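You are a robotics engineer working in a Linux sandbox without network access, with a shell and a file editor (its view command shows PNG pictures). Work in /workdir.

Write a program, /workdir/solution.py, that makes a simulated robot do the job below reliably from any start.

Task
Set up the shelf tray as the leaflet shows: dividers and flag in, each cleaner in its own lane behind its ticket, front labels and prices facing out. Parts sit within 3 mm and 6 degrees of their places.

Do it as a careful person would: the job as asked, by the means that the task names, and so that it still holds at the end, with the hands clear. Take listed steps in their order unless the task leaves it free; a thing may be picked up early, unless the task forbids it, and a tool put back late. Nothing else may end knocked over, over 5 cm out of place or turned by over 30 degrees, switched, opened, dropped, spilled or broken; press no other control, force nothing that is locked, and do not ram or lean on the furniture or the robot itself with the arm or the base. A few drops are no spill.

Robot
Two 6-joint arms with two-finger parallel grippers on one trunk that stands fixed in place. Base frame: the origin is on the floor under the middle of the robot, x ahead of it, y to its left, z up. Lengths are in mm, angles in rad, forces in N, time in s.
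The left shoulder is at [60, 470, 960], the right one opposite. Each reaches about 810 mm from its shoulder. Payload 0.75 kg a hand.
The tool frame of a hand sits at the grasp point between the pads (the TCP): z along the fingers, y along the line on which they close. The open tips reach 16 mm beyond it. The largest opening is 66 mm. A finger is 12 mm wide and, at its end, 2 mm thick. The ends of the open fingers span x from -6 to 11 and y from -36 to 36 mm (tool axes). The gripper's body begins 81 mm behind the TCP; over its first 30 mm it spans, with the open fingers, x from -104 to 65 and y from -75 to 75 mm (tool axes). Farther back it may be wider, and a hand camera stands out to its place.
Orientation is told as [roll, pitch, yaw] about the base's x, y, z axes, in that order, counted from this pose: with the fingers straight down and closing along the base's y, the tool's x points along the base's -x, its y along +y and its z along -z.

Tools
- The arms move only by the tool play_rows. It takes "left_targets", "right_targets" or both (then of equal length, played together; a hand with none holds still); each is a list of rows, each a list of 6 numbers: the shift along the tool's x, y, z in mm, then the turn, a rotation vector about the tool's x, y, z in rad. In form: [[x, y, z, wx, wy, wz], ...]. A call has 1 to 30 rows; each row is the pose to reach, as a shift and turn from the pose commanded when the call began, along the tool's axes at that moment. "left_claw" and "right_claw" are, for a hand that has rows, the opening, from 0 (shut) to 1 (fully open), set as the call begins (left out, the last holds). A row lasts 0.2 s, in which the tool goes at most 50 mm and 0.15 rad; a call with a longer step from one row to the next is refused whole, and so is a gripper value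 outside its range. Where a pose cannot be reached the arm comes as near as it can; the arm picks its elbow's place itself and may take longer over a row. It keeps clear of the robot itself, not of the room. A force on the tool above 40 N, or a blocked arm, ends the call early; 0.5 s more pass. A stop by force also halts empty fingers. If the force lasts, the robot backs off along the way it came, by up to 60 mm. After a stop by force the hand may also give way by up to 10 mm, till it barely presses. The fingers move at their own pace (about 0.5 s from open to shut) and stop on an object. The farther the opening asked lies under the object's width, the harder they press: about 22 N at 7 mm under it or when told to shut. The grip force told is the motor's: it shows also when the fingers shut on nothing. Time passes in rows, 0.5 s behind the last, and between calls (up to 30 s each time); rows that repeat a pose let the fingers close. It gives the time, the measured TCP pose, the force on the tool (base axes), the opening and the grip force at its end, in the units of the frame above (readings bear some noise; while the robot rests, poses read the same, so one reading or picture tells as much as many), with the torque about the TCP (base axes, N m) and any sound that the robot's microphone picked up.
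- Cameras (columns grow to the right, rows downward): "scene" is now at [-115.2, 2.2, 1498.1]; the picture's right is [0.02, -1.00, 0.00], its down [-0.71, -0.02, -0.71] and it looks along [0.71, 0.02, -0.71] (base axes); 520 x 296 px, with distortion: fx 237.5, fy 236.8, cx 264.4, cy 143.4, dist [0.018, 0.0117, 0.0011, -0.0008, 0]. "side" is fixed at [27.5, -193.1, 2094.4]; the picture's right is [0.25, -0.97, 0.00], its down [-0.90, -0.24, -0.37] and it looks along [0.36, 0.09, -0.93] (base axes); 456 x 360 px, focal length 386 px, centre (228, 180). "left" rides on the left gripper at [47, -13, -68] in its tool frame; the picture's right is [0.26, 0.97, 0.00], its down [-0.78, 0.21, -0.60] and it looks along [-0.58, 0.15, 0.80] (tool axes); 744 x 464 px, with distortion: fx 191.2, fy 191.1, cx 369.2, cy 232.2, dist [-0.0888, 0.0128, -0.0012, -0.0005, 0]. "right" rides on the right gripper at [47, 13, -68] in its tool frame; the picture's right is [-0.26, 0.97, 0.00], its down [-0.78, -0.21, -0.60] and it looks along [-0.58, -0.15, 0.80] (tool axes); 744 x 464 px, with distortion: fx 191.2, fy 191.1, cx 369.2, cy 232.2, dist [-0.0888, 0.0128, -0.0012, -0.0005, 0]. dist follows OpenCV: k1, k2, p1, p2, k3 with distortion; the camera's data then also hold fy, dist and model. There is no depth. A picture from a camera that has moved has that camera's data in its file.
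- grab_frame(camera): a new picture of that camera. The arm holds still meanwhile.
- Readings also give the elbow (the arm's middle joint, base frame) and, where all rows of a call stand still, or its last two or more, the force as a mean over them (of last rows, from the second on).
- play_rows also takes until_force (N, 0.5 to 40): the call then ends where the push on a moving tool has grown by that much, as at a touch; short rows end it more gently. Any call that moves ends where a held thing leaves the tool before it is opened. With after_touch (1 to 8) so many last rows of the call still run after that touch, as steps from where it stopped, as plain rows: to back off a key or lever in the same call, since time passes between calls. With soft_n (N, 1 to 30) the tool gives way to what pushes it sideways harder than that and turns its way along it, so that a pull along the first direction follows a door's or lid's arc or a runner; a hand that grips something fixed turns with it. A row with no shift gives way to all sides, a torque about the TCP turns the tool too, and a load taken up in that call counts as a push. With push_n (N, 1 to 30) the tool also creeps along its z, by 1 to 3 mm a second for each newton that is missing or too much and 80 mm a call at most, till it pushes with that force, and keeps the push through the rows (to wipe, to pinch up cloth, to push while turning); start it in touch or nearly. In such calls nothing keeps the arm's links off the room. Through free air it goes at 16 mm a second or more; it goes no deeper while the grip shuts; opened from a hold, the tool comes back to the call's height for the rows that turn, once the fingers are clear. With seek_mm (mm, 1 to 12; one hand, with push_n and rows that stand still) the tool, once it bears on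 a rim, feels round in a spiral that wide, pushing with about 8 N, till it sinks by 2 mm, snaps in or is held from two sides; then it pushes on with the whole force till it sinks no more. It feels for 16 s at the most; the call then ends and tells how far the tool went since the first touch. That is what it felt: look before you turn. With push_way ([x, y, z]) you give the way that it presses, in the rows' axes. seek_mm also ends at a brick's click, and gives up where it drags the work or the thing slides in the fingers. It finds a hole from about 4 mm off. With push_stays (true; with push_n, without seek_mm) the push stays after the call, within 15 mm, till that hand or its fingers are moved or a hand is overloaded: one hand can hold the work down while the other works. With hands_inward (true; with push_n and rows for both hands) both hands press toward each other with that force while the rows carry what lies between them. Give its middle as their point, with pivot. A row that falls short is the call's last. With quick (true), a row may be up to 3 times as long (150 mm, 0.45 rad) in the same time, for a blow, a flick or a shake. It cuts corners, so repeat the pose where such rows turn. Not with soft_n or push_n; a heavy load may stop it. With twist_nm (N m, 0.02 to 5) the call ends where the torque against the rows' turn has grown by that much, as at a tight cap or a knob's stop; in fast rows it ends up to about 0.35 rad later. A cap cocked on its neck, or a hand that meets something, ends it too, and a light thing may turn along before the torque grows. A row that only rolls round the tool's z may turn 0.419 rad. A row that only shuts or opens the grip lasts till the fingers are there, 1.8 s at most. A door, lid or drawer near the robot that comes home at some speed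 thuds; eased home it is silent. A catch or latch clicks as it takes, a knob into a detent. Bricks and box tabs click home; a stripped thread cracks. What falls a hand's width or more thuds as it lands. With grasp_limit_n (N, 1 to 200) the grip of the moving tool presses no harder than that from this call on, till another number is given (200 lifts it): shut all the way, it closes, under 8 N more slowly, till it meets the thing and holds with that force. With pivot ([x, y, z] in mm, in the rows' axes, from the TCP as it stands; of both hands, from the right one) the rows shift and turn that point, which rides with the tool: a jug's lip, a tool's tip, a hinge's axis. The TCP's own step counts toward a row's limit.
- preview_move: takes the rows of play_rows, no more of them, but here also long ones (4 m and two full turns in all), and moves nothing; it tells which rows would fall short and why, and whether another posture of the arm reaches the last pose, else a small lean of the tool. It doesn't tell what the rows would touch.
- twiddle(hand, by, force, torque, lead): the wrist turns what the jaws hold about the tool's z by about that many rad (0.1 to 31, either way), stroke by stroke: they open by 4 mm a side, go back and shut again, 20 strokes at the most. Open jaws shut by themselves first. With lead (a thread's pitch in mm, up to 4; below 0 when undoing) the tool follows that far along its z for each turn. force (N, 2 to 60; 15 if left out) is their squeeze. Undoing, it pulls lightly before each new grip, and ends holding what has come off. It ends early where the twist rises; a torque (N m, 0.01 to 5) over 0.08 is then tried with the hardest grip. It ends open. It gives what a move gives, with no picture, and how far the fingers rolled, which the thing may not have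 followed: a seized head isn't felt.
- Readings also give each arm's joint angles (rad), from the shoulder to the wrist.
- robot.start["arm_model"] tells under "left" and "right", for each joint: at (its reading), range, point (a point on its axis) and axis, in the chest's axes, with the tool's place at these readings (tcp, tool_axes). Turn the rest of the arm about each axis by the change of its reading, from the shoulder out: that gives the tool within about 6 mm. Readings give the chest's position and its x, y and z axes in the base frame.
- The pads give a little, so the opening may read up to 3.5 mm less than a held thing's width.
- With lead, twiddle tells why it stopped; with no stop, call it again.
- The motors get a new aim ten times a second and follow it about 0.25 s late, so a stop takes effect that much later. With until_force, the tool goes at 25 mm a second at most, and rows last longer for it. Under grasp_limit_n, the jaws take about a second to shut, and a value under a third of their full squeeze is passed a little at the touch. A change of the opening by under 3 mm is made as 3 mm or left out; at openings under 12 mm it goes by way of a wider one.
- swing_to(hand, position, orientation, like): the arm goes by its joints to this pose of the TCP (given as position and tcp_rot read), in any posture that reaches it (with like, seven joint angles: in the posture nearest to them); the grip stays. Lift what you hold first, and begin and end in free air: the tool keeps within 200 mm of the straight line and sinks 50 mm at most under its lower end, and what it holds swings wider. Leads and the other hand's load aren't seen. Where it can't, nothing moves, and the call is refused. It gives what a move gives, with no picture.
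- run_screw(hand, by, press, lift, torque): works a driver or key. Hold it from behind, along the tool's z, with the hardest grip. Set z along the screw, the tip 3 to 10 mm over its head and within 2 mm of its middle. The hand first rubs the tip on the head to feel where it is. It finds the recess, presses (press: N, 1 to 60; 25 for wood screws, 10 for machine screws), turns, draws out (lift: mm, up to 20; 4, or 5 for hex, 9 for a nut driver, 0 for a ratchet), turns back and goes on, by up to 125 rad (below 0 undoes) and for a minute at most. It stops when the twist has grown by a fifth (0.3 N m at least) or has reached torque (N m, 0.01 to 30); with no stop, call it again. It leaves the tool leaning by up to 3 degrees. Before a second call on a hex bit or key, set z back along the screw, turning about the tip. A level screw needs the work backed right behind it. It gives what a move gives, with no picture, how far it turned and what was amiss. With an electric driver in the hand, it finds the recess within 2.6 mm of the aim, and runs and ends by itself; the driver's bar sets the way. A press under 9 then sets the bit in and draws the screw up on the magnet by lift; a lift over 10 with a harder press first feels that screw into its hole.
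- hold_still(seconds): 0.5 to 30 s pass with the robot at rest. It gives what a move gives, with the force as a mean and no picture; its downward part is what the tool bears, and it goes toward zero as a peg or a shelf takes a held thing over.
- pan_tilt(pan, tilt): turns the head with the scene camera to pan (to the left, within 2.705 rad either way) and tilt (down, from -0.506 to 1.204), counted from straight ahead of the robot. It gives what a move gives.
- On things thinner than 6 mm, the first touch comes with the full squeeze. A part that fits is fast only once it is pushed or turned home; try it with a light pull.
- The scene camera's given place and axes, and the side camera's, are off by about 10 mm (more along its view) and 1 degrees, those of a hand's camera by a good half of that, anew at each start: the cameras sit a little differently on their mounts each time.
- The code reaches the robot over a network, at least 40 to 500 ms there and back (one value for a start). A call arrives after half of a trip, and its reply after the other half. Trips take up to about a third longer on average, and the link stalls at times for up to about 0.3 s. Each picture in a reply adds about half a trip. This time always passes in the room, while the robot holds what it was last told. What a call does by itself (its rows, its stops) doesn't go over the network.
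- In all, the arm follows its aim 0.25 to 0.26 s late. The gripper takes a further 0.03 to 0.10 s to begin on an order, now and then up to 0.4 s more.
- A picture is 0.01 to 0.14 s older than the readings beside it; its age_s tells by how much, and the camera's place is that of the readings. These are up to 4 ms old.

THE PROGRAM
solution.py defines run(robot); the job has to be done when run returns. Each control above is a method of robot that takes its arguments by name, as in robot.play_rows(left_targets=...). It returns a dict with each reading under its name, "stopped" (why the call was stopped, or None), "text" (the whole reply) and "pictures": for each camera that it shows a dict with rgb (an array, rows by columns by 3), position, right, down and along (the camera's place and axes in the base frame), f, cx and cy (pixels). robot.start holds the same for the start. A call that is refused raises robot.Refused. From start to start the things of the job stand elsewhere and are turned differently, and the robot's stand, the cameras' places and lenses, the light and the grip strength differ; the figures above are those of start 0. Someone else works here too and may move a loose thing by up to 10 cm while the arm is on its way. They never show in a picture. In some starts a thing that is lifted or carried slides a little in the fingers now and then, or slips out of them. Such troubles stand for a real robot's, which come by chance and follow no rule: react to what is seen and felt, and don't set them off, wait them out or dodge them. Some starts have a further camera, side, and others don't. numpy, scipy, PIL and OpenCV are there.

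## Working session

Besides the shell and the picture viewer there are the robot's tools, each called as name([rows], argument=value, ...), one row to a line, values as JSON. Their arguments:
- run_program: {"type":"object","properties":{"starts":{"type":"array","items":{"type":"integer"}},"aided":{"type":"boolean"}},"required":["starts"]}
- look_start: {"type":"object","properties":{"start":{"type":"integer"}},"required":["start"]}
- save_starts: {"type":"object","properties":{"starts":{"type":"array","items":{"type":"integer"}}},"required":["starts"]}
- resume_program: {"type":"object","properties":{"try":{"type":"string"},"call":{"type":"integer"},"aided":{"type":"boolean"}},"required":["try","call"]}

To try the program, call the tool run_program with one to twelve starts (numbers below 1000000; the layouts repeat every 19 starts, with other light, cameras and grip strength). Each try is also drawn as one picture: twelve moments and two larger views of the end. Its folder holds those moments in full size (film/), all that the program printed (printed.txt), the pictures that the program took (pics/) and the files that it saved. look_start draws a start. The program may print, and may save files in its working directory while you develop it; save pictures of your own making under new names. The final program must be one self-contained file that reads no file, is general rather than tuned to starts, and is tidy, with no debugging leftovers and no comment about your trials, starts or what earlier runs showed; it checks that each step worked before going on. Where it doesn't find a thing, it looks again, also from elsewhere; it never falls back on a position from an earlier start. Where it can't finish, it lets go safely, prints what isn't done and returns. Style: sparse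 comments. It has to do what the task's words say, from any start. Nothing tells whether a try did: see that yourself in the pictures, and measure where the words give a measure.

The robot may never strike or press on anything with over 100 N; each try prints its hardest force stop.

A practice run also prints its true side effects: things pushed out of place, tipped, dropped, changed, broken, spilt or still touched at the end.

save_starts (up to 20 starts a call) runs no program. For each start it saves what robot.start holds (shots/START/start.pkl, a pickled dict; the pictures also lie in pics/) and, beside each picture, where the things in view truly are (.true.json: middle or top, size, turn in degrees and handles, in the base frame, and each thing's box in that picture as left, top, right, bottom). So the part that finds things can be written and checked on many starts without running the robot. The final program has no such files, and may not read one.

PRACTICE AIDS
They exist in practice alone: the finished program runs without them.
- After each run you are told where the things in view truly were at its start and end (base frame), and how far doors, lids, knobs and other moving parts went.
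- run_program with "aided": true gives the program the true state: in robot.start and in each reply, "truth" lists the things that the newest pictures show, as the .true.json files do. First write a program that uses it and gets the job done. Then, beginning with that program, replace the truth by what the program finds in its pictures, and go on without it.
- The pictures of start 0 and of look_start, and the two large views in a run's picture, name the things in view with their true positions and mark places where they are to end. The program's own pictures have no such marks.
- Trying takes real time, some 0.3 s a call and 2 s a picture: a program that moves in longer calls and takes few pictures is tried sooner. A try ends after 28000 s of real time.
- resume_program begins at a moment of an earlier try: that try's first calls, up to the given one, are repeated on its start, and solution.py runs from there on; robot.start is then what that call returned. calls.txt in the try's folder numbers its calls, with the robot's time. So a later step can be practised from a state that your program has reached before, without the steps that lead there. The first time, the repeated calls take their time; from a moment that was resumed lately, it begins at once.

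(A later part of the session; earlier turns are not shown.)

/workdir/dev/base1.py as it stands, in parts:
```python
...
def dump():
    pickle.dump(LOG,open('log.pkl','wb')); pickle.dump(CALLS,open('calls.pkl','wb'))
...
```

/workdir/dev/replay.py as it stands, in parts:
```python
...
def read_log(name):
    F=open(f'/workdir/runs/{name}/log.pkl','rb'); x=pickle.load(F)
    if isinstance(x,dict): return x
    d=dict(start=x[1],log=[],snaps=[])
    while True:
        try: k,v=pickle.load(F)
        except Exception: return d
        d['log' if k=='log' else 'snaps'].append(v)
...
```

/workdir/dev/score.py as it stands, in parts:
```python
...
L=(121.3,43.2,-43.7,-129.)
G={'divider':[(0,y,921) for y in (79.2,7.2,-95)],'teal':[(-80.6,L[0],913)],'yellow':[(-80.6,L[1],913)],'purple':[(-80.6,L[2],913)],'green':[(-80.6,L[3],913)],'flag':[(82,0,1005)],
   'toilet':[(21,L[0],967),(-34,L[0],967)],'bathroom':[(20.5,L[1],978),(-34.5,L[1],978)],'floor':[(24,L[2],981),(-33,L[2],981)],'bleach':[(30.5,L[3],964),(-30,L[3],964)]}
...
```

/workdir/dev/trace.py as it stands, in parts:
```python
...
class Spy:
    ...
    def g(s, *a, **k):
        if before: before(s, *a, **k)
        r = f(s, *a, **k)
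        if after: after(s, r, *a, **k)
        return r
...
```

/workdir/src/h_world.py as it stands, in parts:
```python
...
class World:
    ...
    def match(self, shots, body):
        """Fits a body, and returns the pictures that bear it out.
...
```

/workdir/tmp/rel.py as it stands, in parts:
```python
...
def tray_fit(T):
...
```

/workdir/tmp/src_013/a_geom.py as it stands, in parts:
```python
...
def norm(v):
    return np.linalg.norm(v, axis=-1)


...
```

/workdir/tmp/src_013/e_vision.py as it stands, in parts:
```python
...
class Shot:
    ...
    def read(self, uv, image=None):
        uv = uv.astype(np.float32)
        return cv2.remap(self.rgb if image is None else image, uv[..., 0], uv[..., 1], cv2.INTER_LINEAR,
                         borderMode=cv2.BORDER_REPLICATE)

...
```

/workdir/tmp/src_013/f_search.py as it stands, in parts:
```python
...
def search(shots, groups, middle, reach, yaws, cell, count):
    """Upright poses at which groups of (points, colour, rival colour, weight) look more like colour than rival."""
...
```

```bash
cd /workdir && cat src/g_*.py src/h_*.py
```

```text
# ---------------------------------------------------------------- arms

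OPEN, PINCH, WANDER, SEATED = 66., np.array([3.5, 0, 8]), spread(.8, .25), spread((.3, .3, .1), .4)
DROOP, DRAG = rad([0, 1.21, .95, 2.3, .77, 0]), rad([0, .7, .44, .7, .34, 0])
FINGERS, HAND = {s: Shape(finger_pieces(s)) for s in (-1, 1)}, Shape(hand_pieces())
INSET = 7
FINGER_SKIN, HAND_CORE = {s: shape.skin(9) for s, shape in FINGERS.items()}, Shape(hand_pieces(INSET)).skin(13)
BALLS = np.array([(0, 0, -5, 38), (0, 35, -45, 35), (0, -35, -45, 35), (0, 50, -93, 42), (0, -50, -93, 42),
                  (45, 0, -85, 35), (-70, 0, -108, 48), (0, 0, -150, 45)], float)


class Stuck(Exception):
    """The job cannot go on."""


class Slipped(Exception):
    """A held thing has left the fingers."""


def reading(reply, side):
    roll, pitch, yaw = reply[side + '_tcp_rot']
    return frame(reply[side + '_position'], turn(2, yaw) @ turn(1, pitch) @ turn(0, roll) @ DOWN)


def finger_skin(gap):
    return np.vstack([P + (0, s * gap / 2, 0) for s, P in FINGER_SKIN.items()])


def strides(T):
    """Length of each step of a path of poses, with a turn counted at 300 mm a radian."""
    D = np.diff(T, axis=-3)
    return np.maximum(norm(D[..., :3, 3]), 212 * np.sqrt((D[..., :3, :3] ** 2).sum((-1, -2))))


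class Arm(Node):
    """The true tool frame: the motors' reading with offsets of the joints and the tool, and a wander that fades."""

    def __init__(self, belief, robot, side):
        super().__init__(belief, None, np.zeros(18), np.r_[rad([1.3, 1.1, 1.1, 2.5, 1.6, 3]), spread((2, 2, 2.5), .3), WANDER])
        self.robot, self.side, self.held, self.calibrated, self.memo = robot, side, None, False, (None, None, None)
        self.note(robot.start)
        self.aim, self.bias, self.twin = self.q, np.zeros(6), None
        mount = inv(reading(robot.start, side)) @ told_pose(robot.start['pictures'][side])
        self.camera = Node(belief, self, mount, spread((5, 4.5, 10), .5))

    def note(self, reply):
        self.bow, self.gap = -1 if reply[self.side + '_joint angles'][5] < 0 else 1, reply[self.side + '_finger_gap']
        self.q, self.reply = joints(self.side, reading(reply, self.side), self.bow), reply

    def rest(self):
        """Commands the pose that is read now, so that later rows start from a known one."""
        self.aim = self.q
        position, orientation, like = ([float(x) for x in self.reply[self.side + key]]
                                       for key in ('_position', '_tcp_rot', '_joint angles'))
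        with contextlib.suppress(self.robot.Refused):
            self.note(self.robot.swing_to(hand=self.side, position=position, orientation=orientation, like=like))

    def offset(self):
        return step(self.state[6:12] + self.state[12:])

    def tool(self, q):
        return chain(self.side, q + self.state[:6])[-1] @ self.offset()

    def angles(self, T, bow=None):
        return joints(self.side, T @ inv(self.offset()), self.bow if bow is None else bow) - self.state[:6]

    def pose(self):
        if self.memo[0] is not self.state or self.memo[1] is not self.q:
            self.memo = self.state, self.q, self.tool(self.q)
        return self.memo[2]

    def jacobian(self):
        J, own = np.zeros((6, len(self.belief.P))), adjoint(self.pose())
        screws = [adjoint(T)[:, 3 + axis] for T, axis in zip(chain(self.side, self.q + self.state[:6]), AXES)]
        J[:, self.part] = np.hstack([np.transpose(screws), own, own])
        return J

    def nudge(self, x):
        self.state = self.state + x

    def fade(self, travel):
        keep, i = np.exp(-travel / 300), np.arange(self.part.stop - 6, self.part.stop)
        P = self.belief.P
        P[i] *= keep
        P[:, i] *= keep
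        P[i, i] += (1 - keep ** 2) * WANDER ** 2
        self.state = self.state * np.r_[np.ones(12), np.full(6, keep)]

    def balls(self, q):
        """Centres and radii of balls that cover the arm and what it holds."""
        frames, own = chain(self.side, q + self.state[:6]), BALLS
        if self.held:
            own = np.vstack([own, np.c_[put(self.held.state, self.held.balls[:, :3]), self.held.balls[:, 3]]])
        links = [put(frames[k], np.outer(np.linspace(.2, 1, 5), LINKS[k])) for k in (2, 1)]
        return np.concatenate([put(frames[-1], own[:, :3])] + links, -2), np.r_[own[:, 3], np.full(10, 45.)]

    def spacing(self, Q, others):
        """How far the arm in the postures Q is from some sets of balls."""
        centres, radii = self.balls(Q)
        return np.min([(norm(centres[..., None, :] - there) - radii[:, None] - size).min((-1, -2)) for there, size in others], 0)

    def fingers(self, parent, T):
        return [Body(None, 'finger', shape, parent, T @ frame((0, s * self.gap / 2, 0))) for s, shape in FINGERS.items()]

    def send(self, aims, **options):
        start = inv(chain(self.side, self.aim)[-1])
        options[self.side + '_targets'] = [unstep(start @ T).tolist() for T in chain(self.side, aims)[-1]]
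        reply = self.robot.play_rows(**options)
        self.note(reply)
        self.twin.note(reply)
        whole = not reply['stopped'] and not any('out of reach' in key for key in reply)
        self.aim = aims[-1]
        if not whole:
            self.rest()
        if any(arm.held and arm.gap < .45 * arm.held.width for arm in (self, self.twin)):
            raise Slipped
        return whole

    def grip(self, opening):
        """Moves the fingers, with the joints aimed where their friction holds them best."""
        self.send(np.tile(self.q + self.lag(self.q[None])[0], (3, 1)), **{self.side + '_claw': float(opening) / OPEN})

    def lag(self, Q):
        """Middle and half width of the band in which weight and friction let each joint trail its aim."""
        frames, masses = chain(self.side, Q), {2: .8, 3: .6, 6: 1.45 if self.held and self.held.kind == 'bottle' else 1}
        load = np.transpose([sum(m * (np.cross(UP, frames[k][:, :3, 3] - T[:, :3, 3]) * T[:, :3, axis]).sum(1)
                                 for k, m in masses.items() if k > j) for j, (T, axis) in enumerate(zip(frames, AXES))]) / 1000
        return self.bias - DROOP * load, rad(.14) + DRAG * np.abs(load)

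    def follow(self, Q, speed, touching=False, **options):
        """Follows closely spaced joint angles at speeds in mm a row, leading each joint by its lag."""
        Q, aims = np.vstack([self.q, Q]), [self.aim]
        middle, half = self.lag(Q)
        side = np.clip((self.aim - self.q - middle[0]) / half[0], -1, 1)
        for k in range(1, len(Q)):
            side = np.clip(side + 25 * (Q[k] - Q[k - 1]) / half[k], -1, 1)
            aims.append(Q[k] + middle[k] + side * half[k])
        run = np.r_[0, np.cumsum(strides(chain(self.side, np.array(aims))[-1]) / speed + 1e-6)]
        calls = int(run[-1] / 23) + 1
        n = int(run[-1] / calls) + 3
        pace = np.cumsum(np.minimum(np.minimum(np.arange(1, n + 1), np.arange(n, 0, -1)), 3))
        whole = True
        for call in range(calls):
            waits = np.ones(0 if call < calls - 1 else 4 if np.max(speed) > 13 else 1)
            at = (call + np.r_[pace / pace[-1], waits]) * run[-1] / calls
            whole = whole and self.send(np.transpose([np.interp(at, run, a) for a in np.transpose(aims)]), **options)
        self.fade(strides(self.tool(Q)).sum() + 4)
        if whole and not touching:
            self.bias = self.bias + .15 * (np.abs(side) > .99) * np.clip(Q[-1] - self.q, -.01, .01)
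        return whole

    def line(self, start, end, n):
        d = unstep(inv(start) @ end)
        return self.angles(np.array([start @ step(d * t) for t in np.arange(1, n + 1) / n]))

    def glide(self, T, speed=8, touching=False):
        """Moves the tool straight to T, or as far as the joints allow."""
        Q = self.line(self.pose(), T, int(strides(np.array([self.pose(), T]))[0] / 3) + 6)
        fine = np.cumprod((slack(Q) > -.08) & (np.abs(np.diff(np.vstack([self.q, Q]), axis=0)).max(1) < .3)).astype(bool)
        return bool(fine.any()) and self.follow(Q[fine], speed, touching) and fine.all()


# ---------------------------------------------------------------- routes

class Room:
    """Distance to the nearest thing, up to 60 mm, on a grid. Each thing counts as solid down to the table."""
    CELL, LOW, SIZE = 4., np.array([100., -840, TABLE_Z]), np.array([170, 420, 100])

    def __init__(self, bodies):
        height = np.zeros(self.SIZE[:2], np.float32)
        hulls = [(put(body.pose(), P) - self.LOW) / self.CELL for body in bodies for P in body.shape.hulls]
        for P in sorted(hulls, key=lambda P: P[:, 2].max()):
            outline = cv2.convexHull(np.rint(P[:, 1::-1] * 16).astype(np.int32))
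            cv2.fillConvexPoly(height, outline, float(P[:, 2].max()), cv2.LINE_8, 4)
        flat = np.array([np.minimum(cv2.distanceTransform((height < level - .3).astype(np.uint8), cv2.DIST_L2, 3), 15) ** 2
                         for level in range(self.SIZE[2])], np.uint8).reshape(self.SIZE[2], -1)
        self.squares = flat.copy()
        for k in range(1, 15):
            np.minimum(self.squares[k:], np.minimum(flat[:-k], 255 - k * k) + np.uint8(k * k), out=self.squares[k:])

    def gaps(self, P):
        i = np.clip(((P - self.LOW) / self.CELL + .5).astype(np.int32), 0, self.SIZE - 1)
        return self.squares[i[..., 2], i[..., 0] * self.SIZE[1] + i[..., 1]]

    def clearance(self, arm, Q, points):
        """How far an arm in the postures Q, with the given points on its tool, is from things."""
        T = arm.tool(Q)
        groups = (put(T, HAND_CORE), INSET), (put(T, points), 0), (arm.balls(Q)[0][..., -10:-5, :], 30)
        return np.min([np.sqrt(self.gaps(P).min(-1), dtype=float) * self.CELL - radius for P, radius in groups], 0)


def level(arm, Q):
    """Postures with the same wrist points in which the held thing is upright."""
    T = arm.tool(Q)
    up = T[..., :3, :3] @ arm.held.state[:3, 2]
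    axis, cos = np.cross(up, UP), up[..., 2]
    K = np.cross(np.eye(3), axis[..., None, :])
    R = (np.eye(3) + K + K @ K / (1.001 + cos[..., None, None])) @ T[..., :3, :3]
    levelled = arm.angles(frame(T[..., :3, 3] + (R[..., 2] - T[..., :3, 2]) * LINKS[5, 2], R)) - Q
    t = np.linspace(0, 1, Q.shape[-2])[:, None]
    return Q + levelled - (1 - t) * levelled[..., :1, :] - t * levelled[..., -1:, :]


def route(arm, goal, bow, room, points):
    """Joint angles and speeds along a cheap way to a tool pose, with a leg up, aside and up at either end; else None."""
    def margins(Q):
        """Clearance, and whether it is enough: near an end, a little less than at that end will do."""
        T, gap, apart_ = arm.tool(Q), room.clearance(arm, Q, points), arm.spacing(Q, others)
        far = strides(np.stack(np.broadcast_arrays(T[..., None, :, :], arm.tool(ends)), -3))[..., 0]
        need = np.minimum(np.where(far < graze, tight, np.where(far < 220, np.maximum(tight, .5), 9)).min(-1), 9)
        return np.minimum(gap, apart_ - 10), (gap > need) & (apart_ > nearest)

    def price(Q):
        fine = (slack(Q, .2 if bow == arm.bow else 0).min(-1) > -.06) & (np.abs(np.diff(Q, axis=-2)).max((-1, -2)) < .5)
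        Q = np.nan_to_num(Q)
        gap, enough = margins(Q)
        cost = (strides(arm.tool(Q)) * (1 + (np.maximum(32 - gap[..., 1:], 0) / 7) ** 2)).sum(-1)
        return np.where(fine & enough.all(-1), cost, np.inf)

    def legs(T, bow, at_random):
        back = -unit(unit((T[:3, 3] - SHOULDER[arm.side]) * (1, 1, 0)) + (1, 0, 0))
        moves = [(up * UP, away * back, more * UP) for up, away, more in [
            (0, 0, 0), (25, 0, 0), (60, 0, 0), (110, 0, 0), (180, 0, 0), (0, 70, 0), (0, 140, 0), (25, 70, 0), (60, 70, 0),
            (110, 70, 0), (110, 140, 0), (180, 140, 0), (0, 70, 70), (12, 100, 130), (25, 140, 70), (60, 140, 110)]]
        if at_random:
            moves = [(120 * up ** 3 * UP, 200 * away * turn(2, 4 * (way - .5)) @ back, 200 * more * UP)
                     for up, away, way, more in RNG.random((90, 4))]
        Q = arm.angles(shifted(T, np.clip(np.arange(25)[:, None] / 8 - np.arange(3), 0, 1) @ np.array(moves)), bow)
        cost = price(Q)
        keep = np.flatnonzero(np.isfinite(cost))[:16]
        return Q[keep], cost[keep]

    def across(a, b, n):
        Q = a[:, None] + np.linspace(0, 1, n)[:, None] * (b - a)[:, None]
        return level(arm, Q) if arm.held else Q

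    def closely(Q):
        run = np.r_[0, np.cumsum(strides(arm.tool(Q)) + 1e-6)]
        Q = np.transpose([np.interp(np.linspace(0, run[-1], int(run[-1] / 3) + 7), run, q) for q in Q.T])
        gap, enough = margins(Q)
        speeds = np.interp(minimum_filter1d(gap, 15), (6, 36), (12, 24 if arm.held else 36))
        return (Q[1:], speeds[1:]) if enough.all() else None

    ends, others = np.array([arm.q, arm.angles(goal, bow)]), [arm.twin.balls(arm.twin.q)]
    if slack(ends[1]) < -.06 or arm.spacing(ends[1], others) < 5:
        return None
    tight, nearest = room.clearance(arm, ends, points) - 2.5, min(15, arm.spacing(ends, others).min() - 2.5)
    for attempt, graze in enumerate((15, 15, 15, 30, 30, 50)):
        (A, out), (B, home) = legs(arm.pose(), arm.bow, attempt % 3), legs(goal, bow, attempt % 3)
        i, j = (k.ravel() for k in np.indices((len(A), len(B))))
        bound = out[i] + home[j] + strides(arm.tool(np.stack([A[i, -1], B[j, -1]], 1)))[:, 0]
        best, way = np.inf, None
        for batch in np.array_split(np.argsort(bound), len(bound) // 16 + 1):
            if not len(batch) or bound[batch[0]] > best:
                break
            middles = across(A[i[batch], -1], B[j[batch], -1], 40)
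            costs = price(middles) + out[i[batch]] + home[j[batch]]
            for k in np.argsort(costs):
                checked = costs[k] < best and closely(np.vstack([A[i[batch[k]]], middles[k], B[j[batch[k]], ::-1]]))
                if checked:
                    best, way = costs[k], checked
        if way:
            return way
    return None


# ---------------------------------------------------------------- what is known of the room

class Part(Body):
    """A thing that goes into the tray, with the ways to hold it."""

    def __init__(self, belief, kind, name, pieces, points, azimuths, tilts, liked, width, opening, depth):
        super().__init__(belief, name, Shape(pieces))
        self.kind, self.width, self.opening, self.depth, self.skin = kind, width, opening, depth, self.shape.skin(12)
        self.facing = np.zeros(180)
        rows = [(p, a, t, r) for p in points for a in azimuths for t in tilts for r in (0, 180) if t or not r]
        T = np.array([frame(p, attitude(*rad([a, t, r]))) @ frame(-PINCH) for p, a, t, r in rows])
        cost = np.array([((t - liked) / 25) ** 2 + r / 180 * (.4 if kind == 'bottle' else 2) + norm(np.subtract(p, points[0])) / 25
                         for p, a, t, r in rows])
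        fits = [self.shape.distance(put(G, finger_skin(width + 3)), 9).min() > -1
                and self.shape.distance(put(G, HAND_CORE), 20).min() > INSET + 4 for G in T]
        bows = (1, -1) if kind == 'flag' else (1,)
        self.grasps, self.bows = np.concatenate([T[fits]] * len(bows)), np.repeat(bows, sum(fits))
        self.costs = np.tile(cost[fits], len(bows)) + 2 * (self.bows < 0)
        size = self.shape.high - self.shape.low
        long = size.argmax()
        radius = norm(np.delete(size, long)) / 2
        self.balls = np.c_[self.shape.middle + np.outer(np.linspace(-.4, .4, 5) * size[long], np.eye(3)[long]), np.full(5, radius)]
        self.foot = box(*zip(self.shape.low[:2], self.shape.high[:2]), (0,), None)[0] * (.15 if kind == 'flag' else 1)

    def away(self, grasps):
        """Where the open hand waits before it takes hold, relative to the grasp."""
        if self.kind == 'flag':
            return -70 * unit(grasps[..., :3, 2] * (1, 1, 0)) + 10 * UP
        return np.broadcast_to(48 * UP, grasps.shape[:-2] + (3,))


def divider(belief):
    return Part(belief, 'divider', 'divider', divider_pieces(), [(0, 0, 48), (-25, 0, 48)], (0, 180), (0, 15, 25, 35, 45, 55),
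                30, 3, 28, BACK_Z - FLOOR_Z)


def ticket(belief):
    return Part(belief, 'ticket', 'ticket', ticket_pieces(WHITE), [(0, y, 36) for y in (0, -8, 8, -16, 16)], (90, -90),
                range(0, 55, 6), 15, 3, 22, FRONT_Z - FLOOR_Z)


def flag(belief):
    return Part(belief, 'flag', 'flag', flag_pieces(), [(0, 0, z) for z in (125, 105, 145, 85)], (0, 90, -90),
                range(40, 91, 5), 65, 9, 40, SOCKET_Z - FLOOR_Z)


def bottle(belief, name):
    low, _, radius, _, y = CLEANERS[name]['cap']
    return Part(belief, 'bottle', name, bottle_pieces(CLEANERS[name]), [(0, y, low + 8.5)], range(0, 360, 15),
                (0, 20, 35, 48, 60), 15, 2 * radius - 1, 52, 68)


def distance(P, bodies, most):
    gaps = [body.shape.distance(put(inv(body.pose()), P.reshape(-1, 3)), most).reshape(P.shape[:-1]) for body in bodies]
    return np.min(gaps + [np.full(P.shape[:-1], most)], 0)


def barrier(T, x, y, height):
    return Body(None, 'barrier', Shape([box(x, y, (0, height), UNSEEN)]), None, T)


class World:
    def __init__(self, robot):
        self.robot, self.belief = robot, Belief()
        belief = self.belief
        self.left, self.right = self.arms = [Arm(belief, robot, side) for side in ('left', 'right')]
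        self.left.twin, self.right.twin = self.right, self.left
        self.head = Node(belief, None, np.eye(4), np.zeros(6))
        self.eye = Node(belief, self.head, np.eye(4), spread((9, 9, 15), 1.1))
        self.lenses = itertools.cycle([Node(belief, None, np.eye(4), np.zeros(6)) for _ in range(8)])
        self.tray, self.holder, self.carton = self.anchors = [Body(belief, name, Shape(pieces)) for name, pieces in (
            ('tray', tray_pieces()), ('holder', holder_pieces()), ('carton', carton_pieces()))]
        self.floor = {self.tray: FLOOR_Z, self.holder: 8, self.carton: 4}
        self.dividers, self.tickets = [divider(belief) for _ in SLOTS], [ticket(belief) for _ in LANES]
        self.flag, self.bottles = flag(belief), [bottle(belief, name) for name in CLEANERS for _ in range(2)]
        seats = DIVIDER_SEATS + TICKET_SEATS + [(0, 0)]
        for part, (x, y) in zip(self.dividers + self.tickets + [self.flag], seats):
            part.reset(self.holder, frame((x, y, 8)), SEATED)
        self.known, self.barred, self.rooms, self.done = [], [], [], {}

    def group(self, body):
        return [body] + [part for part in self.dividers + self.tickets + [self.flag] + self.bottles if part.parent is body]

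    def faint(self, anchor):
        """Whether an anchor may fail to show: the holder is black, once the dividers are out of it."""
        return anchor is self.holder and all(part.parent is not anchor for part in self.dividers)

    def room(self, without=None):
        bodies = [body for body in self.known + self.barred if body is not without and body.parent not in self.arms]
        corners = np.array([put(body.pose(), [body.shape.low, body.shape.high]) for body in bodies])
        for listed, then, room in self.rooms:
            if listed == bodies and np.abs(then - corners).max() < 3:
                return room
        self.rooms = [(bodies, corners, Room(bodies))] + self.rooms[:1]
        return self.rooms[0][2]

    def shoot(self, arm=None):
        """A picture whose camera pose stays in the filter for the next few pictures."""
        name = arm.side if arm else 'scene'
        picture = self.robot.grab_frame(camera=name)['pictures'][name]
        if not arm:
            self.head.state = told_pose(picture)
        lens = next(self.lenses)
        lens.reset(arm.camera if arm else self.eye, np.eye(4), spread(.25, .06))
        lens.pass_to(None)
        shot = Shot(picture, lens, self.known)
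        shot.raw = picture['rgb']
        for each in self.arms:
            shot.hands += each.fingers(lens, inv(each.camera.state)) if each is arm else each.fingers(None, each.pose()) + [
                Body(None, 'hand', HAND, None, each.pose())]
        return shot

    def calibrate(self, arm, shots):
        """Finds the hand camera's mount from the open fingers, which stay put and dark in all pictures."""
        picture = self.robot.start['pictures'][arm.side]
        shot = Shot({**picture, 'rgb': np.max([picture['rgb']] + [shot.raw for shot in shots], 0)}, arm.camera, [])
        shot.hands = arm.fingers(arm, np.eye(4))
        quality = fit(shot, arm, shot.hands, .55)
        for shot in shots:
            shot.hands[:2] = arm.fingers(shot.camera, inv(arm.camera.state))
        return quality is not None and quality >= .55

    def jump(self, body, slide):
        """Believes that a body has made a sudden move; a held one may have slid down a good way."""
        if body.parent in self.arms:
            x, _, z = body.parent.pose()[2, :3]
            axes = frame(PINCH, turn(1, np.arctan2(x, z)))
            body.state = shifted(body.state, -slide * axes[:3, 2])
            body.loosen(spread((4, .5, 9), (1.5, 8, 1.5)), inv(body.state) @ axes)
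        else:
            body.loosen(spread((4, 4, 1), (1, 1, 8)) if isinstance(body, Part) else spread((6, 6, 0), (0, 0, 2)))

    def sight(self, shot, body, need=2):
        """How well a body with its load fits a picture; the belief only changes if that is as good as needed."""
        return fit(shot, body, [part for part in self.group(body) if part in self.known], need)

    def match(self, shots, body):
        """Fits a body, and returns the pictures that bear it out.

        A sudden move is assumed if that explains all the pictures together clearly better.
        """
        def trial(order, slide=None):
            self.belief.restore(before)
            if slide is not None:
                self.jump(body, slide)
            qualities = [self.sight(shot, body, body.need) for shot in order]
            good = [shot for shot, quality in zip(order, qualities) if (quality or 0) >= body.need]
            gain = sum(quality - .7 * body.need for quality in qualities if (quality or 0) >= body.need)
            return gain - (slide is not None) * (.06 + .035 * len(order)), good, self.belief.snapshot(), qualities

        before = self.belief.snapshot()
        trials = [trial(shots)]
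        if any(quality is not None and quality < .8 for quality in trials[0][3]):
            trials += [trial(order, 0) for order in (shots, shots[::-1])[:len(shots)]]
        if body.parent in self.arms and len(trials[0][1]) < len(shots):
            trials += [trial(shots, slide) for slide in (20, 40)]
        _, good, after, _ = max(trials, key=lambda result: result[0])
        self.belief.restore(after)
        if body in self.bottles:
            for shot in good:
                self.face(shot, body)
        return good

    def put_at(self, body, parent, T, shot):
        """Believes that body is near T, as seen in shot; anything but a plate stands upright."""
        if body in self.dividers + self.tickets:
            body.reset(parent, inv(parent.pose()) @ T, spread(6, 10), frame(body.shape.middle))
        else:
            mm, deg = (5, 12) if body in self.bottles else (12, 4)
            body.reset(shot.camera, inv(shot.camera.pose()) @ T, spread((mm, mm, 20), (3, 3, deg)), frame(body.shape.middle))
            body.pass_to(parent)
            body.pin(body.state, spread((1e3, 1e3, .3), (.1, .1, 1e3)))

    def clues(self, body, shot, middle):
        if body in self.bottles:
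            return by_colour(*probes(body, [body], np.array([-.1, 0, 1]), 4), 16)
        if body is self.carton:
            groups = [(np.array([(-89.7, y, z) for y in np.linspace(-170, 170, 18) for z in (8, 28)]), CARD, TABLE, 1)]
        else:
            groups = by_colour(*probes(body, self.group(body), shot.camera.pose()[:3, 3] - middle, 5))
        low, high = body.shape.low - 18, body.shape.high + 18
        around = [(low[0], y, 0) for y in np.linspace(low[1], high[1], 14)]
        around += [(x, y, 0) for x in np.linspace(low[0], 0, 4) for y in (low[1], high[1])]
        return groups + [(np.array(around), TABLE, CARD if body is self.carton else GREY, .5)]

    def spots(self, shots, body, middle, reach):
        """Upright poses round a point at which the colours in the pictures suit a body."""
        small = body in self.bottles
        yaws = rad(np.arange(0, 360, 15) if small else np.arange(-24, 25, 3))
        found = search(shots, self.clues(body, shots[0], middle), middle, reach, yaws, *((3, 6) if small else (5, 16)))
        others = [other.pose()[:2, 3] for other in (self.bottles if small else self.anchors) if other in self.known and other is not body]
        return [T @ upright(0, 0, 0, half) for _, T in found if all(norm(T[:2, 3] - p) > (35 if small else 100) for p in others)
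                for half in ((0, np.pi) if body.name == 'floor cleaner' else (0,))]

    def lowered(self, part, T):
        """The pose in which a part, let straight down from T, first touches something."""
        poses = shifted(T, -np.arange(0, T[2, 3] + part.shape.radius - TABLE_Z, 2)[:, None] * UP)
        P = put(poses, part.skin)
        gaps = np.minimum(P[..., 2] - TABLE_Z, distance(P, [body for body in self.known if body is not part], 3))
        return poses[np.argmax(gaps.min(1) < 1)]

    def tumbles(self, part):
        """Poses in which a plate that has dropped where it is believed may have come to rest."""
        long = int(part.kind == 'ticket')
        above = frame(put(part.pose(), (0, 0, 0)) + 100 * UP, part.pose()[:3, :3])
        return [part.pose()] + [self.lowered(part, above @ frame(aside * np.eye(3)[1 - long], turn(long, lean)) @ frame(-part.shape.middle))
                                for aside in range(-48, 49, 16) for lean in rad(np.arange(-90, 91, 22.5))]

    def hunt(self, shots, body, parent, poses):
        """Keeps the one of some poses of a body that its outlines in the pictures bear out best."""
        before, former = self.belief.snapshot(), body.parent
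        neighbours = [part for part in self.known if part is not body and part not in self.anchors]
        new = [part for part in self.group(body) if part not in self.known]
        self.known += new
        best, kept = 0, before
        for T in poses:
            self.put_at(body, parent, T, shots[0])
            if max([self.sight(shot, body, body.need) or 0 for shot in shots]) >= body.need:
                score = sum(q - body.need + .12 for q in (self.sight(shot, body) for shot in shots) if q is not None)
                if score > best and (not parent or (distance(put(body.pose(), body.skin), neighbours, 3) < 2).mean() < .2):
                    best, kept = score, self.belief.snapshot()
            self.belief.restore(before)
            if best > .3 * len(shots):
                break
        self.belief.restore(kept)
        body.parent = parent if best else former
        if not best:
            self.known[:] = [part for part in self.known if part not in new]
        elif body in self.bottles:
            body.facing[:] = 0
            for shot in shots:
                self.face(shot, body)
        return best > 0

    def sure(self, part):
        """Whether the print has shown which way a bottle faces."""
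        return lead(part.facing) > 3

    def face(self, shot, part):
        """Turns the believed pose of a bottle to agree with its print, once that is beyond doubt."""
        evidence = read_label(shot, part)
        vote = maximum_filter1d(evidence, 7, mode='wrap') + .1 * evidence
        part.facing = part.facing + vote * min(lead(vote) / 6, 1)
        part.facing = np.maximum(part.facing - part.facing.max(), -45)
        if not self.sure(part):
            return
        k = (part.facing.argmax() + 90) % 180 - 90
        if abs(k) > 6:
            part.facing, evidence = np.roll(part.facing, -k), np.roll(evidence, -k)
            part.loosen(spread(0, (0, 0, 10)) if part.name == 'bleach' else spread((1, 3, 0), (0, 0, 1)))
            part.state = part.state @ upright(0, 0, 0, rad(2. * k))
        near = np.arange(-8, 9)
        k = near[evidence[near].argmax()]
        if part.name == 'bleach' and abs(k) < 8 and evidence[k] > max(3, .7 * evidence.max()):
            before = part.state
            part.pin(before @ upright(0, 0, 0, rad(2. * k)), spread(1e3, (1e3, 1e3, 1.5 + 8 / evidence[k])))
            part.facing = np.roll(part.facing, -round(heading(inv(before) @ part.state) / rad(2)))
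```

```bash
cd /workdir && cat src/i_*.py && cat dev/trace.py && cat dev/e.sh dev/t.sh
```

```text
# ---------------------------------------------------------------- planning

HOME = {'left': frame((225, 520, 1210), attitude(rad(10), rad(25))), 'right': frame((225, -520, 1210), attitude(rad(-10), rad(25)))}
HOP, PATIENCE = 5., 3600.


class Place:
    """A pose on an anchor: a part's goal, or else a stand, which has a cost and needs less care."""

    def __init__(self, anchor, T, cost=0., final=False):
        self.anchor, self.T, self.cost, self.final = anchor, T, cost, final

    def pose(self, height=0., aside=(0, 0)):
        return shifted(self.anchor.pose() @ self.T @ frame((*aside, 0)), height * UP)

    def miss(self, part):
        """Where the corners of a part's foot are, from where they belong."""
        return put(inv(self.pose()) @ part.pose(), part.foot) - part.foot

    def has(self, part, within):
        T, points = inv(self.pose()) @ part.pose(), np.outer((0, 1), part.shape.middle)
        return part.parent is self.anchor and norm(put(T, points) - points).max() < within and norm(rotvec(T[:3, :3])) < rad(2 * within)


class Planner(World):
    def rise(self, part, anchor):
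        """How far above its place a part is clear of what stands round it."""
        return 48 if anchor is self.carton else part.depth + (10 if part.kind == 'bottle' else 24)

    def effort(self, arm, part, places, grasps, bows):
        """Cost of holding a part at each place by each grasp, and the wrist's roll there."""
        poses = np.array([place.pose() for place in places])
        T = poses[:, None] @ grasps
        rises = np.array([self.rise(part, place.anchor) for place in places])[:, None, None] * UP
        Q = [arm.angles(shifted(T, d), bows) for d in (0, rises, part.away(grasps) @ np.swapaxes(poses[:, :3, :3], 1, 2))]
        free = np.min([slack(q) for q in Q], 0)
        free[np.abs(Q[1] - Q[0]).max(-1) > 1.2] = -1
        cost, room = np.full(free.shape, np.inf), self.room(part)
        for row, there, away, spare in zip(cost, Q[0], Q[2], free):
            ok = spare > 0
            gap = room.clearance(arm, np.array([there[ok], away[ok]][:2 if part.kind == 'flag' else 1]), finger_skin(part.opening)).min(0)
            row[ok] = np.where(gap > 3, (np.maximum(.35 - spare[ok], 0) / .17) ** 2 + (np.maximum(20 - gap, 0) / 7) ** 2, np.inf)
        return cost, Q[0][..., 5]

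    def stands(self, part):
        """Free places where a part can wait for another grasp."""
        others = [body for body in self.known if body is not part]
        if part.kind != 'bottle':
            spots = {'divider': [(0, y) for y in SLOTS], 'ticket': [(POCKET_X, y) for y in LANES], 'flag': []}[part.kind]
            places = [Place(self.tray, upright(x, y, FLOOR_Z)) for x, y in spots]
            return [place for place in places if all(norm(place.pose()[:3, 3] - body.pose()[:3, 3]) > 20
                                                     for body in others if body is not self.tray)]
        spots = [(self.tray, x, y, FLOOR_Z) for x in (-31, -12) for y in LANES]
        spots += [(self.carton, x, y, 4) for x in (-35, 0) for y in (110, 55, 0, -55, -110)]
        found, skin = [], part.skin[part.skin[:, 2] > 9]
        for anchor, x, y, z in spots:
            places = [Place(anchor, upright(x, y, z, yaw)) for yaw in rad(np.arange(0, 360, 30))]
            gaps = distance(put(np.array([place.pose(8) for place in places]), skin), others, 14).min(1)
            for place, gap in zip(places, gaps):
                place.cost = ((14 - gap) / 6) ** 2
            found.append([place for place, gap in zip(places, gaps) if gap > 4.5])
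        boxed = sorted(found[8:], key=lambda places: -sum(4 - place.cost for place in places))
        return sum(found[:8] + boxed[:2], [])

    def hops(self, part, start, end):
        """Cost of each move from the start places to the end places by each grasp."""
        swing = np.abs(start[1][:, None] - end[1]) * (part.grasps[:, 2, 2] > -.99)
        return np.where(swing < 2.9, start[0][:, None] + end[0] + part.costs + HOP, np.inf)

    def plan(self, part, goal):
        """The arm, the grasp and the place of the next move, and the cost that remains from each place."""
        here = [self.effort(arm, part, [Place(part.parent, part.state)], part.grasps, part.bows) for arm in self.arms]
        for places in ([goal], None):
            places = places or [goal] + self.stands(part)
            there = [self.effort(arm, part, places, part.grasps, part.bows) for arm in self.arms]
            between = np.min([self.hops(part, each, each).min(-1) for each in there], 0)
            left, own = np.r_[0, np.full(len(places) - 1, np.inf)], np.array([place.cost for place in places])
            for _ in range(3):
                left[1:] = ((between + left).min(1) + own)[1:]
            total = np.array([self.hops(part, a, b)[0] for a, b in zip(here, there)]) + left[:, None]
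            if total.min() < 2.4 * HOP:
                break
        if not np.isfinite(total.min()):
            raise Stuck('no grasp reaches both the ' + part.name + ' and its place')
        a, p, g = np.unravel_index(total.argmin(), total.shape)
        return self.arms[a], g, places[p], dict(zip(places, left))

    def choose(self, arm, part, left):
        """The best place for a part as it really sits in the hand, given the cost that remains from each."""
        if len(left) <= 2:
            left.update((place, 2.5 * HOP + place.cost) for place in self.stands(part))
        costs = self.effort(arm, part, list(left), inv(part.state)[None], arm.bow)[0][:, 0]
        return list(left)[np.argmin(costs + np.minimum(list(left.values()), 60))]

    def viewpoint(self, arm, targets, hidden, others, distance, tilt, used, liking):
        """A free tool pose from which the hand camera sees many of the target points; None if there is none."""
        a, t, r, d = (x.ravel() for x in np.meshgrid(np.arange(-120, 121, 15), (5, 20, 35, 50, 65, 80), (0, 180),
                                                      distance * np.array([.8, 1, 1.25, 1.6, 2.1])))
        R, middle = attitude(rad(a), rad(t), rad(r)), targets.mean(0)
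        eyes = middle - d[:, None] * (R @ unit(np.array([-.17, 0, 1])))
        T = frame(eyes - R @ arm.camera.state[:3, 3], R)
        Q = arm.angles(T, 1)
        i = np.flatnonzero((slack(Q) > .1) & (put(T, -LINKS[5])[:, 0] > -60))
        gap = np.minimum(self.room().clearance(arm, Q[i], finger_skin(OPEN)), arm.spacing(Q[i], others) - 10)
        i, gap = i[gap > 22], gap[gap > 22]
        if not len(i):
            return None
        rays = unit(eyes[i, None] - targets)
        clear = self.room(hidden).gaps(targets[:, None] + rays[:, :, None] * np.arange(10, 130, 4.)[:, None]).min(-1) > 0
        centres, radii = others[0]
        to = centres - targets[:, None]
        along = np.clip(np.einsum('ntk,tbk->ntb', rays, to), 0, d[i, None, None])
        clear &= (norm(to - along[..., None] * rays[:, :, None]) > .6 * radii).all(-1)
        score = (4 * clear.mean(1) - 2 * np.abs(np.log(d[i] / distance)) - ((t[i] - tilt) / 35) ** 2 - r[i] / 150
                 - np.maximum(40 - gap, 0) / 30 - .12 * norm(Q[i] - arm.q) - (a[i] / 130) ** 2 + liking(rad(a[i])))
        for pose in used:
            score -= 3 * np.exp(-(norm(T[i, :3, 3] - pose[:3, 3]) / 90) ** 2)
        return T[i[score.argmax()]]


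# ================================================================ development trace
import pickle as _pk, time as _time, traceback as _tb
np.set_printoptions(precision=1, suppress=True, linewidth=200)
_F = open('trace.txt', 'w')
_L = open('log.pkl', 'wb')
class _S: n = 0; calls = 0; pics = 0; truth = None; t = 0; job = None; log = []; snaps = []; force = 0
def say(*a): print(f'[{_S.calls} p{_S.pics} {_S.t:.0f}s]', *a, file=_F, flush=True)
class Spy:
    def __init__(s, robot): s.r, s.start, s.Refused = robot, robot.start, robot.Refused; _S.truth = robot.start.get('truth')
    def __getattr__(s, name):
        def call(**a):
            rep = getattr(s.r, name)(**a); _S.calls += 1; _S.t = rep.get('time_s', _S.t)
            if rep.get('truth'): _S.truth = rep['truth']
            _S.last = rep; _S.n += 1
            _pk.dump(('log', (name, a, {k: {c: {x: y for x, y in p.items() if x != 'rgb'} for c, p in v.items()} if k == 'pictures' else v for k, v in rep.items() if k != 'text'})), _L); _L.flush()
            odd = {k: v for k, v in rep.items() if k in ('heard',) or 'reach' in k or k == 'stopped' and v}
            if odd: say('   !!', odd)
            if _S.t > 2700: raise RuntimeError('cap')
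            return rep
        return call
def _d(T): z = T[:3, 2]; return f'{T[:3,3].round()} az{np.degrees(np.arctan2(z[1],z[0])):.0f} t{np.degrees(np.arccos(np.clip(-z[2],-1,1))):.0f}{"u" if T[2,0]<1e-6 else "T"}'
def _off(A, B): d = unstep(inv(A) @ B); return np.r_[d[:3], np.degrees(d[3:])].round(1)
def _true(b):
    key = dict(tray='tray', divider='divider', flag='flag').get(b.name, b.name.split()[0])
    c = [t for t in _S.truth or [] if key in t['name']]
    if not c or b.name in ('holder', 'carton'): return ''
    m = put(b.pose(), b.shape.middle); t = min(c, key=lambda t: norm(t['centre'] - m))
    return f"true-bel {np.r_[t['centre'][:2] - put(b.pose(), b.shape.middle * (0, 0, 1))[:2], t['foot_top_z'][0] - b.pose()[2, 3], np.degrees(wrap(rad(t['yaw'] + 90) - heading(b.pose())))]}"
def _sd(b, o): s = np.sqrt(np.abs(np.diag(b.doubt(o)))); return np.r_[s[:3], np.degrees(s[3:])]
def _snap(j):
    N = j.belief.nodes; ix = lambda n: None if n is None else N.index(n)
    return dict(states=j.belief.save(), P=j.belief.P.astype(np.float32), parents=[ix(n.parent) for n in N], known=[ix(n) for n in j.known], tickets=[ix(n) for n in j.tickets],
                names=[getattr(n, 'name', None) for n in N], arms=[dict(q=a.q, gap=a.gap, bow=a.bow, aim=a.aim, held=ix(a.held), bias=a.bias) for a in j.arms],
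                facing=[b.facing.copy() for b in j.bottles], call=_S.calls)
def _wrap(cls, name, after=None, before=None):
    f = getattr(cls, name)
    def g(s, *a, **k):
        if before: before(s, *a, **k)
        r = f(s, *a, **k)
        if after: after(s, r, *a, **k)
        return r
    setattr(cls, name, g)
def _shot(s, r, arm=None):
    r.n, r.who = _S.pics, arm.side[0].upper() if arm else 'S'; _S.pics += 1
    _pk.dump(('snap', {**_snap(s), 'lens': s.belief.nodes.index(r.camera), 'who': r.who, 'log': _S.n - 1}), _L)
_wrap(World, 'shoot', _shot)
_fit = fit
def fit(shot, node, bodies, need):
    was = inv(shot.camera.pose()) @ node.pose(); q = _fit(shot, node, bodies, need)
    _S.qs.append(f"{getattr(shot,'who','')}{getattr(shot,'n','')}={q if q is None else round(q,2)}")
    if not getattr(_S, 'quiet', 0) and need < 2: say(f"    fit {_S.qs[-1]} {getattr(node,'name','mount')}", 'FAIL' if q is not None and q < need else '', _off(was, inv(shot.camera.pose()) @ node.pose()) if q and q >= need else '')
    return q
_S.qs = []
_restore = Belief.restore
def _rs(s, snap): _S.snaps.append(snap); _restore(s, snap)
Belief.restore = _rs
_snapshot = Belief.snapshot
def _sn(s): r = _snapshot(s); _S.made.append(r); return r
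Belief.snapshot = _sn
_S.made = []
_match = World.match
def _m(s, shots, body):
    _S.quiet, _S.qs, _S.snaps, _S.made = 1, [], [], []; was = [inv(x.camera.pose()) @ body.pose() for x in shots]
    r = _match(s, shots, body); k = [x is _S.snaps[-1] for x in _S.made].index(True) - 1; n = len(shots); _S.quiet = 0
    say('    fit', body.name, ' '.join(_S.qs[:n]), *(['JUMP', ' '.join(_S.qs[k * n:k * n + n])] if k else []), '' if r or all('None' in q for q in _S.qs) else 'FAIL',
        _off(was[-1], inv(shots[-1].camera.pose()) @ body.pose()) if r else '', f'lead {lead(body.facing):.0f}' if body in s.bottles else '')
    _S.snaps, _S.made = [], []
    return r
World.match = _m
def _hb(s, *a, **k): _S.quiet = 1
def _ha(s, r, shots, body, *a, **k): _S.quiet = 0; say('  hunt', body.name, r, body.pose()[:3, 3], round(np.degrees(heading(body.pose()))), 'lean', round(np.degrees(lean(body.pose()))), _true(body))
_wrap(World, 'hunt', _ha, _hb)
_wrap(Job, 'go', lambda s, r, arm, T, *a, **k: say('  go', arm.side, _d(T), 'ok' if r else 'NOGO', _off(T, arm.pose()), 'bow', arm.bow))
_wrap(Job, 'view', lambda s, r, arm, *a, **k: r or say('  NOVIEW'))
_wrap(Job, 'plan', lambda s, r, part, goal: say('PLAN', part.name, r[0].side, _d(part.pose() @ part.grasps[r[1]]), '>', _d(r[2].pose() @ part.grasps[r[1]]), 'goal' if r[2] is goal else f'stand {r[2].anchor.name} {r[2].T[:2,3]}', _true(part), '| tray', _true(s.tray)))
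_wrap(Job, 'pick', lambda s, r, arm, part, *a: say(' pick', r, 'gap', arm.gap))
_wrap(Arm, 'grip', lambda s, r, o: say('   grip', s.side, o, '->', s.gap))
def _ins(s, r, arm, part, anchor):
    p = _S.place = getattr(_S, 'place', None) or Place(anchor, np.eye(4)); say('   inspect', r, 'vs place', _off(p.pose(), part.pose()), 'sd', _sd(part, anchor), 'gap', arm.gap, _true(part), '| tray', _true(s.tray))
_wrap(Job, 'inspect', _ins)
_wrap(Job, 'carry', None, lambda s, arm, part, place, *a: setattr(_S, 'place', place))
_wrap(Job, 'choose', lambda s, r, *a: (setattr(_S, 'place', r), say(' CHOOSE', r.anchor.name, r.T[:2, 3], r.final)))
for _k in ('stand', 'insert'): _wrap(Job, _k, lambda s, r, *a: say(' lower', r))
_wrap(Job, 'hang', lambda s, r, arm, place, h, *a, **k: h < 3 and say('       foot', place.miss(arm.held).mean(0)))
_wrap(Job, 'release', lambda s, r, arm, part, place: say(' RELEASED', part.name, _off(place.pose(), part.pose()), _true(part), '| tray', _true(s.tray)))
_wrap(Job, 'review', lambda s, r: say('REVIEW', [p.name for p in r], '\n'.join([''] + [f'      end {p.name} {_off(g.pose(), p.pose())} {_true(p)}' for p, g in s.done.items()]), '| tray', _true(s.tray)), lambda s: say('REVIEWING'))
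_wrap(Job, 'let_go', None, lambda s, arm: say(' LETGO'))
_wrap(Job, 'find', None, lambda s, part, *a: say(' FIND', part.name))
_wrap(Job, 'recover', None, lambda s, arm, part: say(' SLIPPED', part.name, part.pose()[:3, 3]))
_wrap(Job, 'tour', lambda s, r, *a: say('  tour', bool(r)))
_wrap(Job, 'find_bottles', lambda s, r, *a: (setattr(_S, 'quiet', 0), say('  bottles', r)))
_wrap(Job, 'overview', None, lambda s, *a: say(' OVERVIEW', [b.name for b in a]))
_wrap(Job, 'name_tickets', lambda s, r, shots: say('  tickets', r, [t.state[:2, 3].round() for t in s.tickets]))
def _gl(s, r, T, speed=8, touching=False):
    rep = _S.last
    say('     glide', s.side[0], '' if r else 'SHORT', T[:3, 3], 'miss', s.pose()[:3, 3] - T[:3, 3], _off(T, s.pose())[3:], 'F', np.array(rep.get(s.side + '_wrist_force', [0.])), 'T' * touching)
_wrap(Arm, 'glide', _gl)
_init = Job.__init__
def _new(s, robot): _init(s, robot); _S.job = s
Job.__init__ = _new
_run = run
def run(robot):
    t0 = _time.process_time(); _pk.dump(('start', robot.start), _L)
    try:
        _run(Spy(robot))
    except Exception:
        say(_tb.format_exc()); print(_tb.format_exc()[-600:])
    finally:
        j = _S.job
        say('END cpu', round(_time.process_time() - t0), [(a.side, np.degrees(a.state[:6]), a.state[6:9], a.camera.state[:3, 3], np.degrees(a.bias)) for a in j.arms])
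        if _S.truth: say('TRUTH', _S.truth)
        _L.close()
#!/bin/bash
# e.sh RUN [extra pattern]: main events
grep -E "PLAN|pick False|lower False|FIND|OVERV|LETGO|REVIEW|!!|NOGO|NOVIEW${2:+|$2}" /workdir/runs/$1/trace.txt | sed -E 's/ +/ /g; s/\[ /[/g; s/ [0-9]+s\]/]/; s/\. / /g; s/\.\]/]/g; s/true-bel.*//' | cut -c1-${W:-130}
#!/bin/bash
# t.sh RUN FROM TO [grep -v pattern]
awk -v a=$2 -v b=$3 '{n=substr($1,2)+0} n>=a&&n<=b' /workdir/runs/$1/trace.txt | grep -Ev "${4:-XXXX}" | sed -E 's/ +/ /g; s/\[ /[/g; s/ [0-9]+s\]/]/; s/\. / /g; s/\.\]/]/g' | cut -c1-${W:-170}
```

```bash
cd /workdir && cat > tmp/rel2.py <<'EOF'
exec(open('/workdir/tmp/rel.py').read().split("if __name__")[0])
rows=[]
for d in sorted(glob.glob(f'/workdir/runs/{sys.argv[1]}*')):
    name=os.path.basename(d); L=open(d+'/trace.txt').read().split('\n'); log=read_log(name)['log']
    if not log: continue
    for k,l in enumerate(L):
        m=re.match(r'\[(\d+) p(\d+).*RELEASED (\w+)[a-z ]*\[(.*?)\]',l)
        if not m or m[3] not in ('toilet','bathroom','floor','bleach'): continue
        n=int(m[1]); T=[x[2]['truth'] for x in log[:n] if x[2].get('truth')][-1]
        if not any('tray' in x['name'] for x in T): continue
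        c,a=tray_fit(T); R=np.array([[np.cos(a),np.sin(a)],[-np.sin(a),np.cos(a)]]); bel=np.array(m[4].split(),float)
        plan=[x for x in L[:k] if 'PLAN' in x or 'CHOOSE' in x][-1]
        if 'stand' in plan or 'False' in plan: continue
        P=[x for x in L[:k] if 'PLAN' in x][-1]
        gx=np.array(re.search(r'> \[(.*?)\]',P)[1].split(),float)
        cand=[x for x in T if m[3] in x['name']]
        if not cand: continue
        x=min(cand,key=lambda x:norm(x['centre'][:2]-gx[:2]+(0,16*(m[3]=='toilet')))); p=R@(np.array(x['centre'][:2])-c); g=min(G[m[3]],key=lambda g:norm(p-g[:2])); e=p-g[:2]
        if norm(e)>12: continue
        foot=np.array(re.search(r'foot \[(.*?)\]',[x for x in L[:k] if ' foot [' in x][-1])[1].split(),float)
        v=([x for x in L[:k] if 'VARIANT' in x] or ['A'])[-1][-1]
        az,t=map(int,re.search(r'> \[.*?\] az(\S+) t(\d+)',P).groups())
        rows.append((name[-2:],n,m[3][:4],'B' if g[0]>0 else 'F',v,*foot[:2],*bel[:2],*e,re.search(r'(left|right)',P)[1][0],az,t))
import pickle; pickle.dump(rows,open(f'/workdir/tmp/rel{sys.argv[1]}.pkl','wb'))
A=np.array([r[5:11] for r in rows])
def st(tag,i):
    X=A[i]; 
    if len(X): print(tag,len(X),'true',X[:,4:].mean(0).round(2),X[:,4:].std(0).round(2),'t-foot',(X[:,4:]-X[:,:2]).mean(0).round(2),(X[:,4:]-X[:,:2]).std(0).round(2),'t-bel',(X[:,4:]-X[:,2:4]).mean(0).round(2),(X[:,4:]-X[:,2:4]).std(0).round(2),'rms',norm(X[:,4:]).mean().round(2))
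np.set_printoptions(precision=2)
for v in 'AB': st(v,[r[4]==v for r in rows])
for b in ('toil','bath','floo','blea'):
    for w in 'BF': st(b+w,[r[2]==b and r[3]==w for r in rows])
for r in rows:
    if norm(np.array(r[9:11]))>2.2: print([round(x,1) if isinstance(x,float) else x for x in r])
EOF
OMP_NUM_THREADS=1 python3 tmp/rel2.py 014; cat dev/score.py
```

```text
A 53 true [-0.34 -0.01] [0.82 0.74] t-foot [-0.35  0.09] [0.84 0.65] t-bel [-0.65  0.13] [0.86 0.65] rms 0.97
B 48 true [-0.41  0.17] [0.89 0.98] t-foot [-0.55  0.15] [0.94 0.79] t-bel [-0.65  0.18] [0.83 0.58] rms 1.25
toilB 15 true [-0.33  0.69] [0.78 0.76] t-foot [-0.59  0.62] [0.88 0.66] t-bel [-0.78  0.72] [1.11 0.64] rms 1.22
toilF 12 true [-0.19  1.06] [0.81 0.7 ] t-foot [-0.35  0.87] [0.93 0.56] t-bel [-0.35  0.67] [0.98 0.37] rms 1.32
bathB 12 true [-0.66  0.04] [0.65 0.74] t-foot [-0.72  0.14] [0.73 0.68] t-bel [-0.88  0.12] [0.68 0.38] rms 1.07
bathF 13 true [-1.06 -0.28] [1.09 0.93] t-foot [-1.14 -0.17] [1.1  0.82] t-bel [-0.89  0.02] [0.67 0.47] rms 1.49
flooB 25 true [-0.27 -0.52] [0.78 0.5 ] t-foot [-0.05 -0.29] [0.87 0.51] t-bel [-0.73 -0.26] [0.93 0.58] rms 1.05
bleaB 12 true [-0.22 -0.07] [0.71 0.69] t-foot [-0.37 -0.06] [0.49 0.51] t-bel [-0.36  0.09] [0.38 0.43] rms 0.83
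bleaF 12 true [0.08 0.15] [0.61 0.53] t-foot [-0.23  0.06] [0.46 0.45] t-bel [-0.42  0.05] [0.41 0.5 ] rms 0.74
['35', 647, 'blea', 'B', 'B', np.float64(-0.3), np.float64(-0.4), np.float64(-1.2), np.float64(-1.4), np.float64(-1.9), np.float64(-1.4), 'r', 45, 20]
['37', 734, 'toil', 'F', 'A', np.float64(0.0), np.float64(1.1), np.float64(-0.4), np.float64(1.1), np.float64(-0.7), np.float64(2.4), 'l', -46, 35]
['42', 800, 'toil', 'F', 'A', np.float64(0.5), np.float64(0.0), np.float64(1.0), np.float64(0.3), np.float64(-2.2), np.float64(1.4), 'l', -8, 48]
['48', 805, 'bath', 'F', 'B', np.float64(0.8), np.float64(0.1), np.float64(-1.3), np.float64(-1.1), np.float64(-2.8), np.float64(-2.1), 'r', 22, 48]
['50', 701, 'bath', 'F', 'A', np.float64(0.0), np.float64(-0.6), np.float64(-1.7), np.float64(-1.3), np.float64(-3.0), np.float64(-0.8), 'r', 43, 60]
['55', 802, 'bath', 'F', 'B', np.float64(-0.5), np.float64(-0.9), np.float64(-0.2), np.float64(-1.1), np.float64(-1.9), np.float64(-1.6), 'r', 29, 48]
import sys,glob,re,pickle,os
import numpy as np
L=(121.3,43.2,-43.7,-129.)
G={'divider':[(0,y,921) for y in (79.2,7.2,-95)],'teal':[(-80.6,L[0],913)],'yellow':[(-80.6,L[1],913)],'purple':[(-80.6,L[2],913)],'green':[(-80.6,L[3],913)],'flag':[(82,0,1005)],
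   'toilet':[(21,L[0],967),(-34,L[0],967)],'bathroom':[(20.5,L[1],978),(-34.5,L[1],978)],'floor':[(24,L[2],981),(-33,L[2],981)],'bleach':[(30.5,L[3],964),(-30,L[3],964)]}
def score(T):
    t=[x for x in T if 'tray' in x['name']][0]; a=np.radians(t['yaw']+90); R=np.array([[np.cos(a),np.sin(a)],[-np.sin(a),np.cos(a)]]); out=[]
    for x in T:
        k=[k for k in G if k in x['name']]
        if not k: continue
        p=np.r_[R@(np.array(x['centre'][:2])-t['centre'][:2]),x['centre'][2]]; g=min(G[k[0]],key=lambda g:np.linalg.norm(p-g)); e=p-g; y=(x['yaw']-t['yaw']+180)%360-180
        bad=np.linalg.norm(e)>2.6 or abs(y)>4 or x.get('tilt',0)>3
        out.append((bad,f"{k[0][:4]}{'B' if g[0]>10 else 'F' if -40<g[0]<0 else ''}({e[0]:.0f},{e[1]:.0f},{e[2]:.0f};{y:.0f})"+'!!'*int(bad)))
    return out
if __name__=='__main__':
  for d in sorted(glob.glob(f'/workdir/runs/{sys.argv[1]}*')):
    s=open(d+'/trace.txt').read(); c=lambda p:len(re.findall(p,s))
    print(os.path.basename(d),re.findall(r'.*END cpu \d+|.*$',s.strip())[0][:34],{k:c(p) for k,p in dict(hops='PLAN',pickF='pick False',lowerF='lower False',inspF='inspect False',find='FIND',nogo='NOGO',noview='NOVIEW',fitF='FAIL',short='SHORT',jump='JUMP',odd='!!',over='OVERVIEW').items() if c(p)})
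    m=re.search(r'TRUTH (.*)',s)
    T=eval(m.group(1)) if m else None
    if T: print('   ',' '.join(o for b,o in score(T) if b or len(sys.argv)>2))
```

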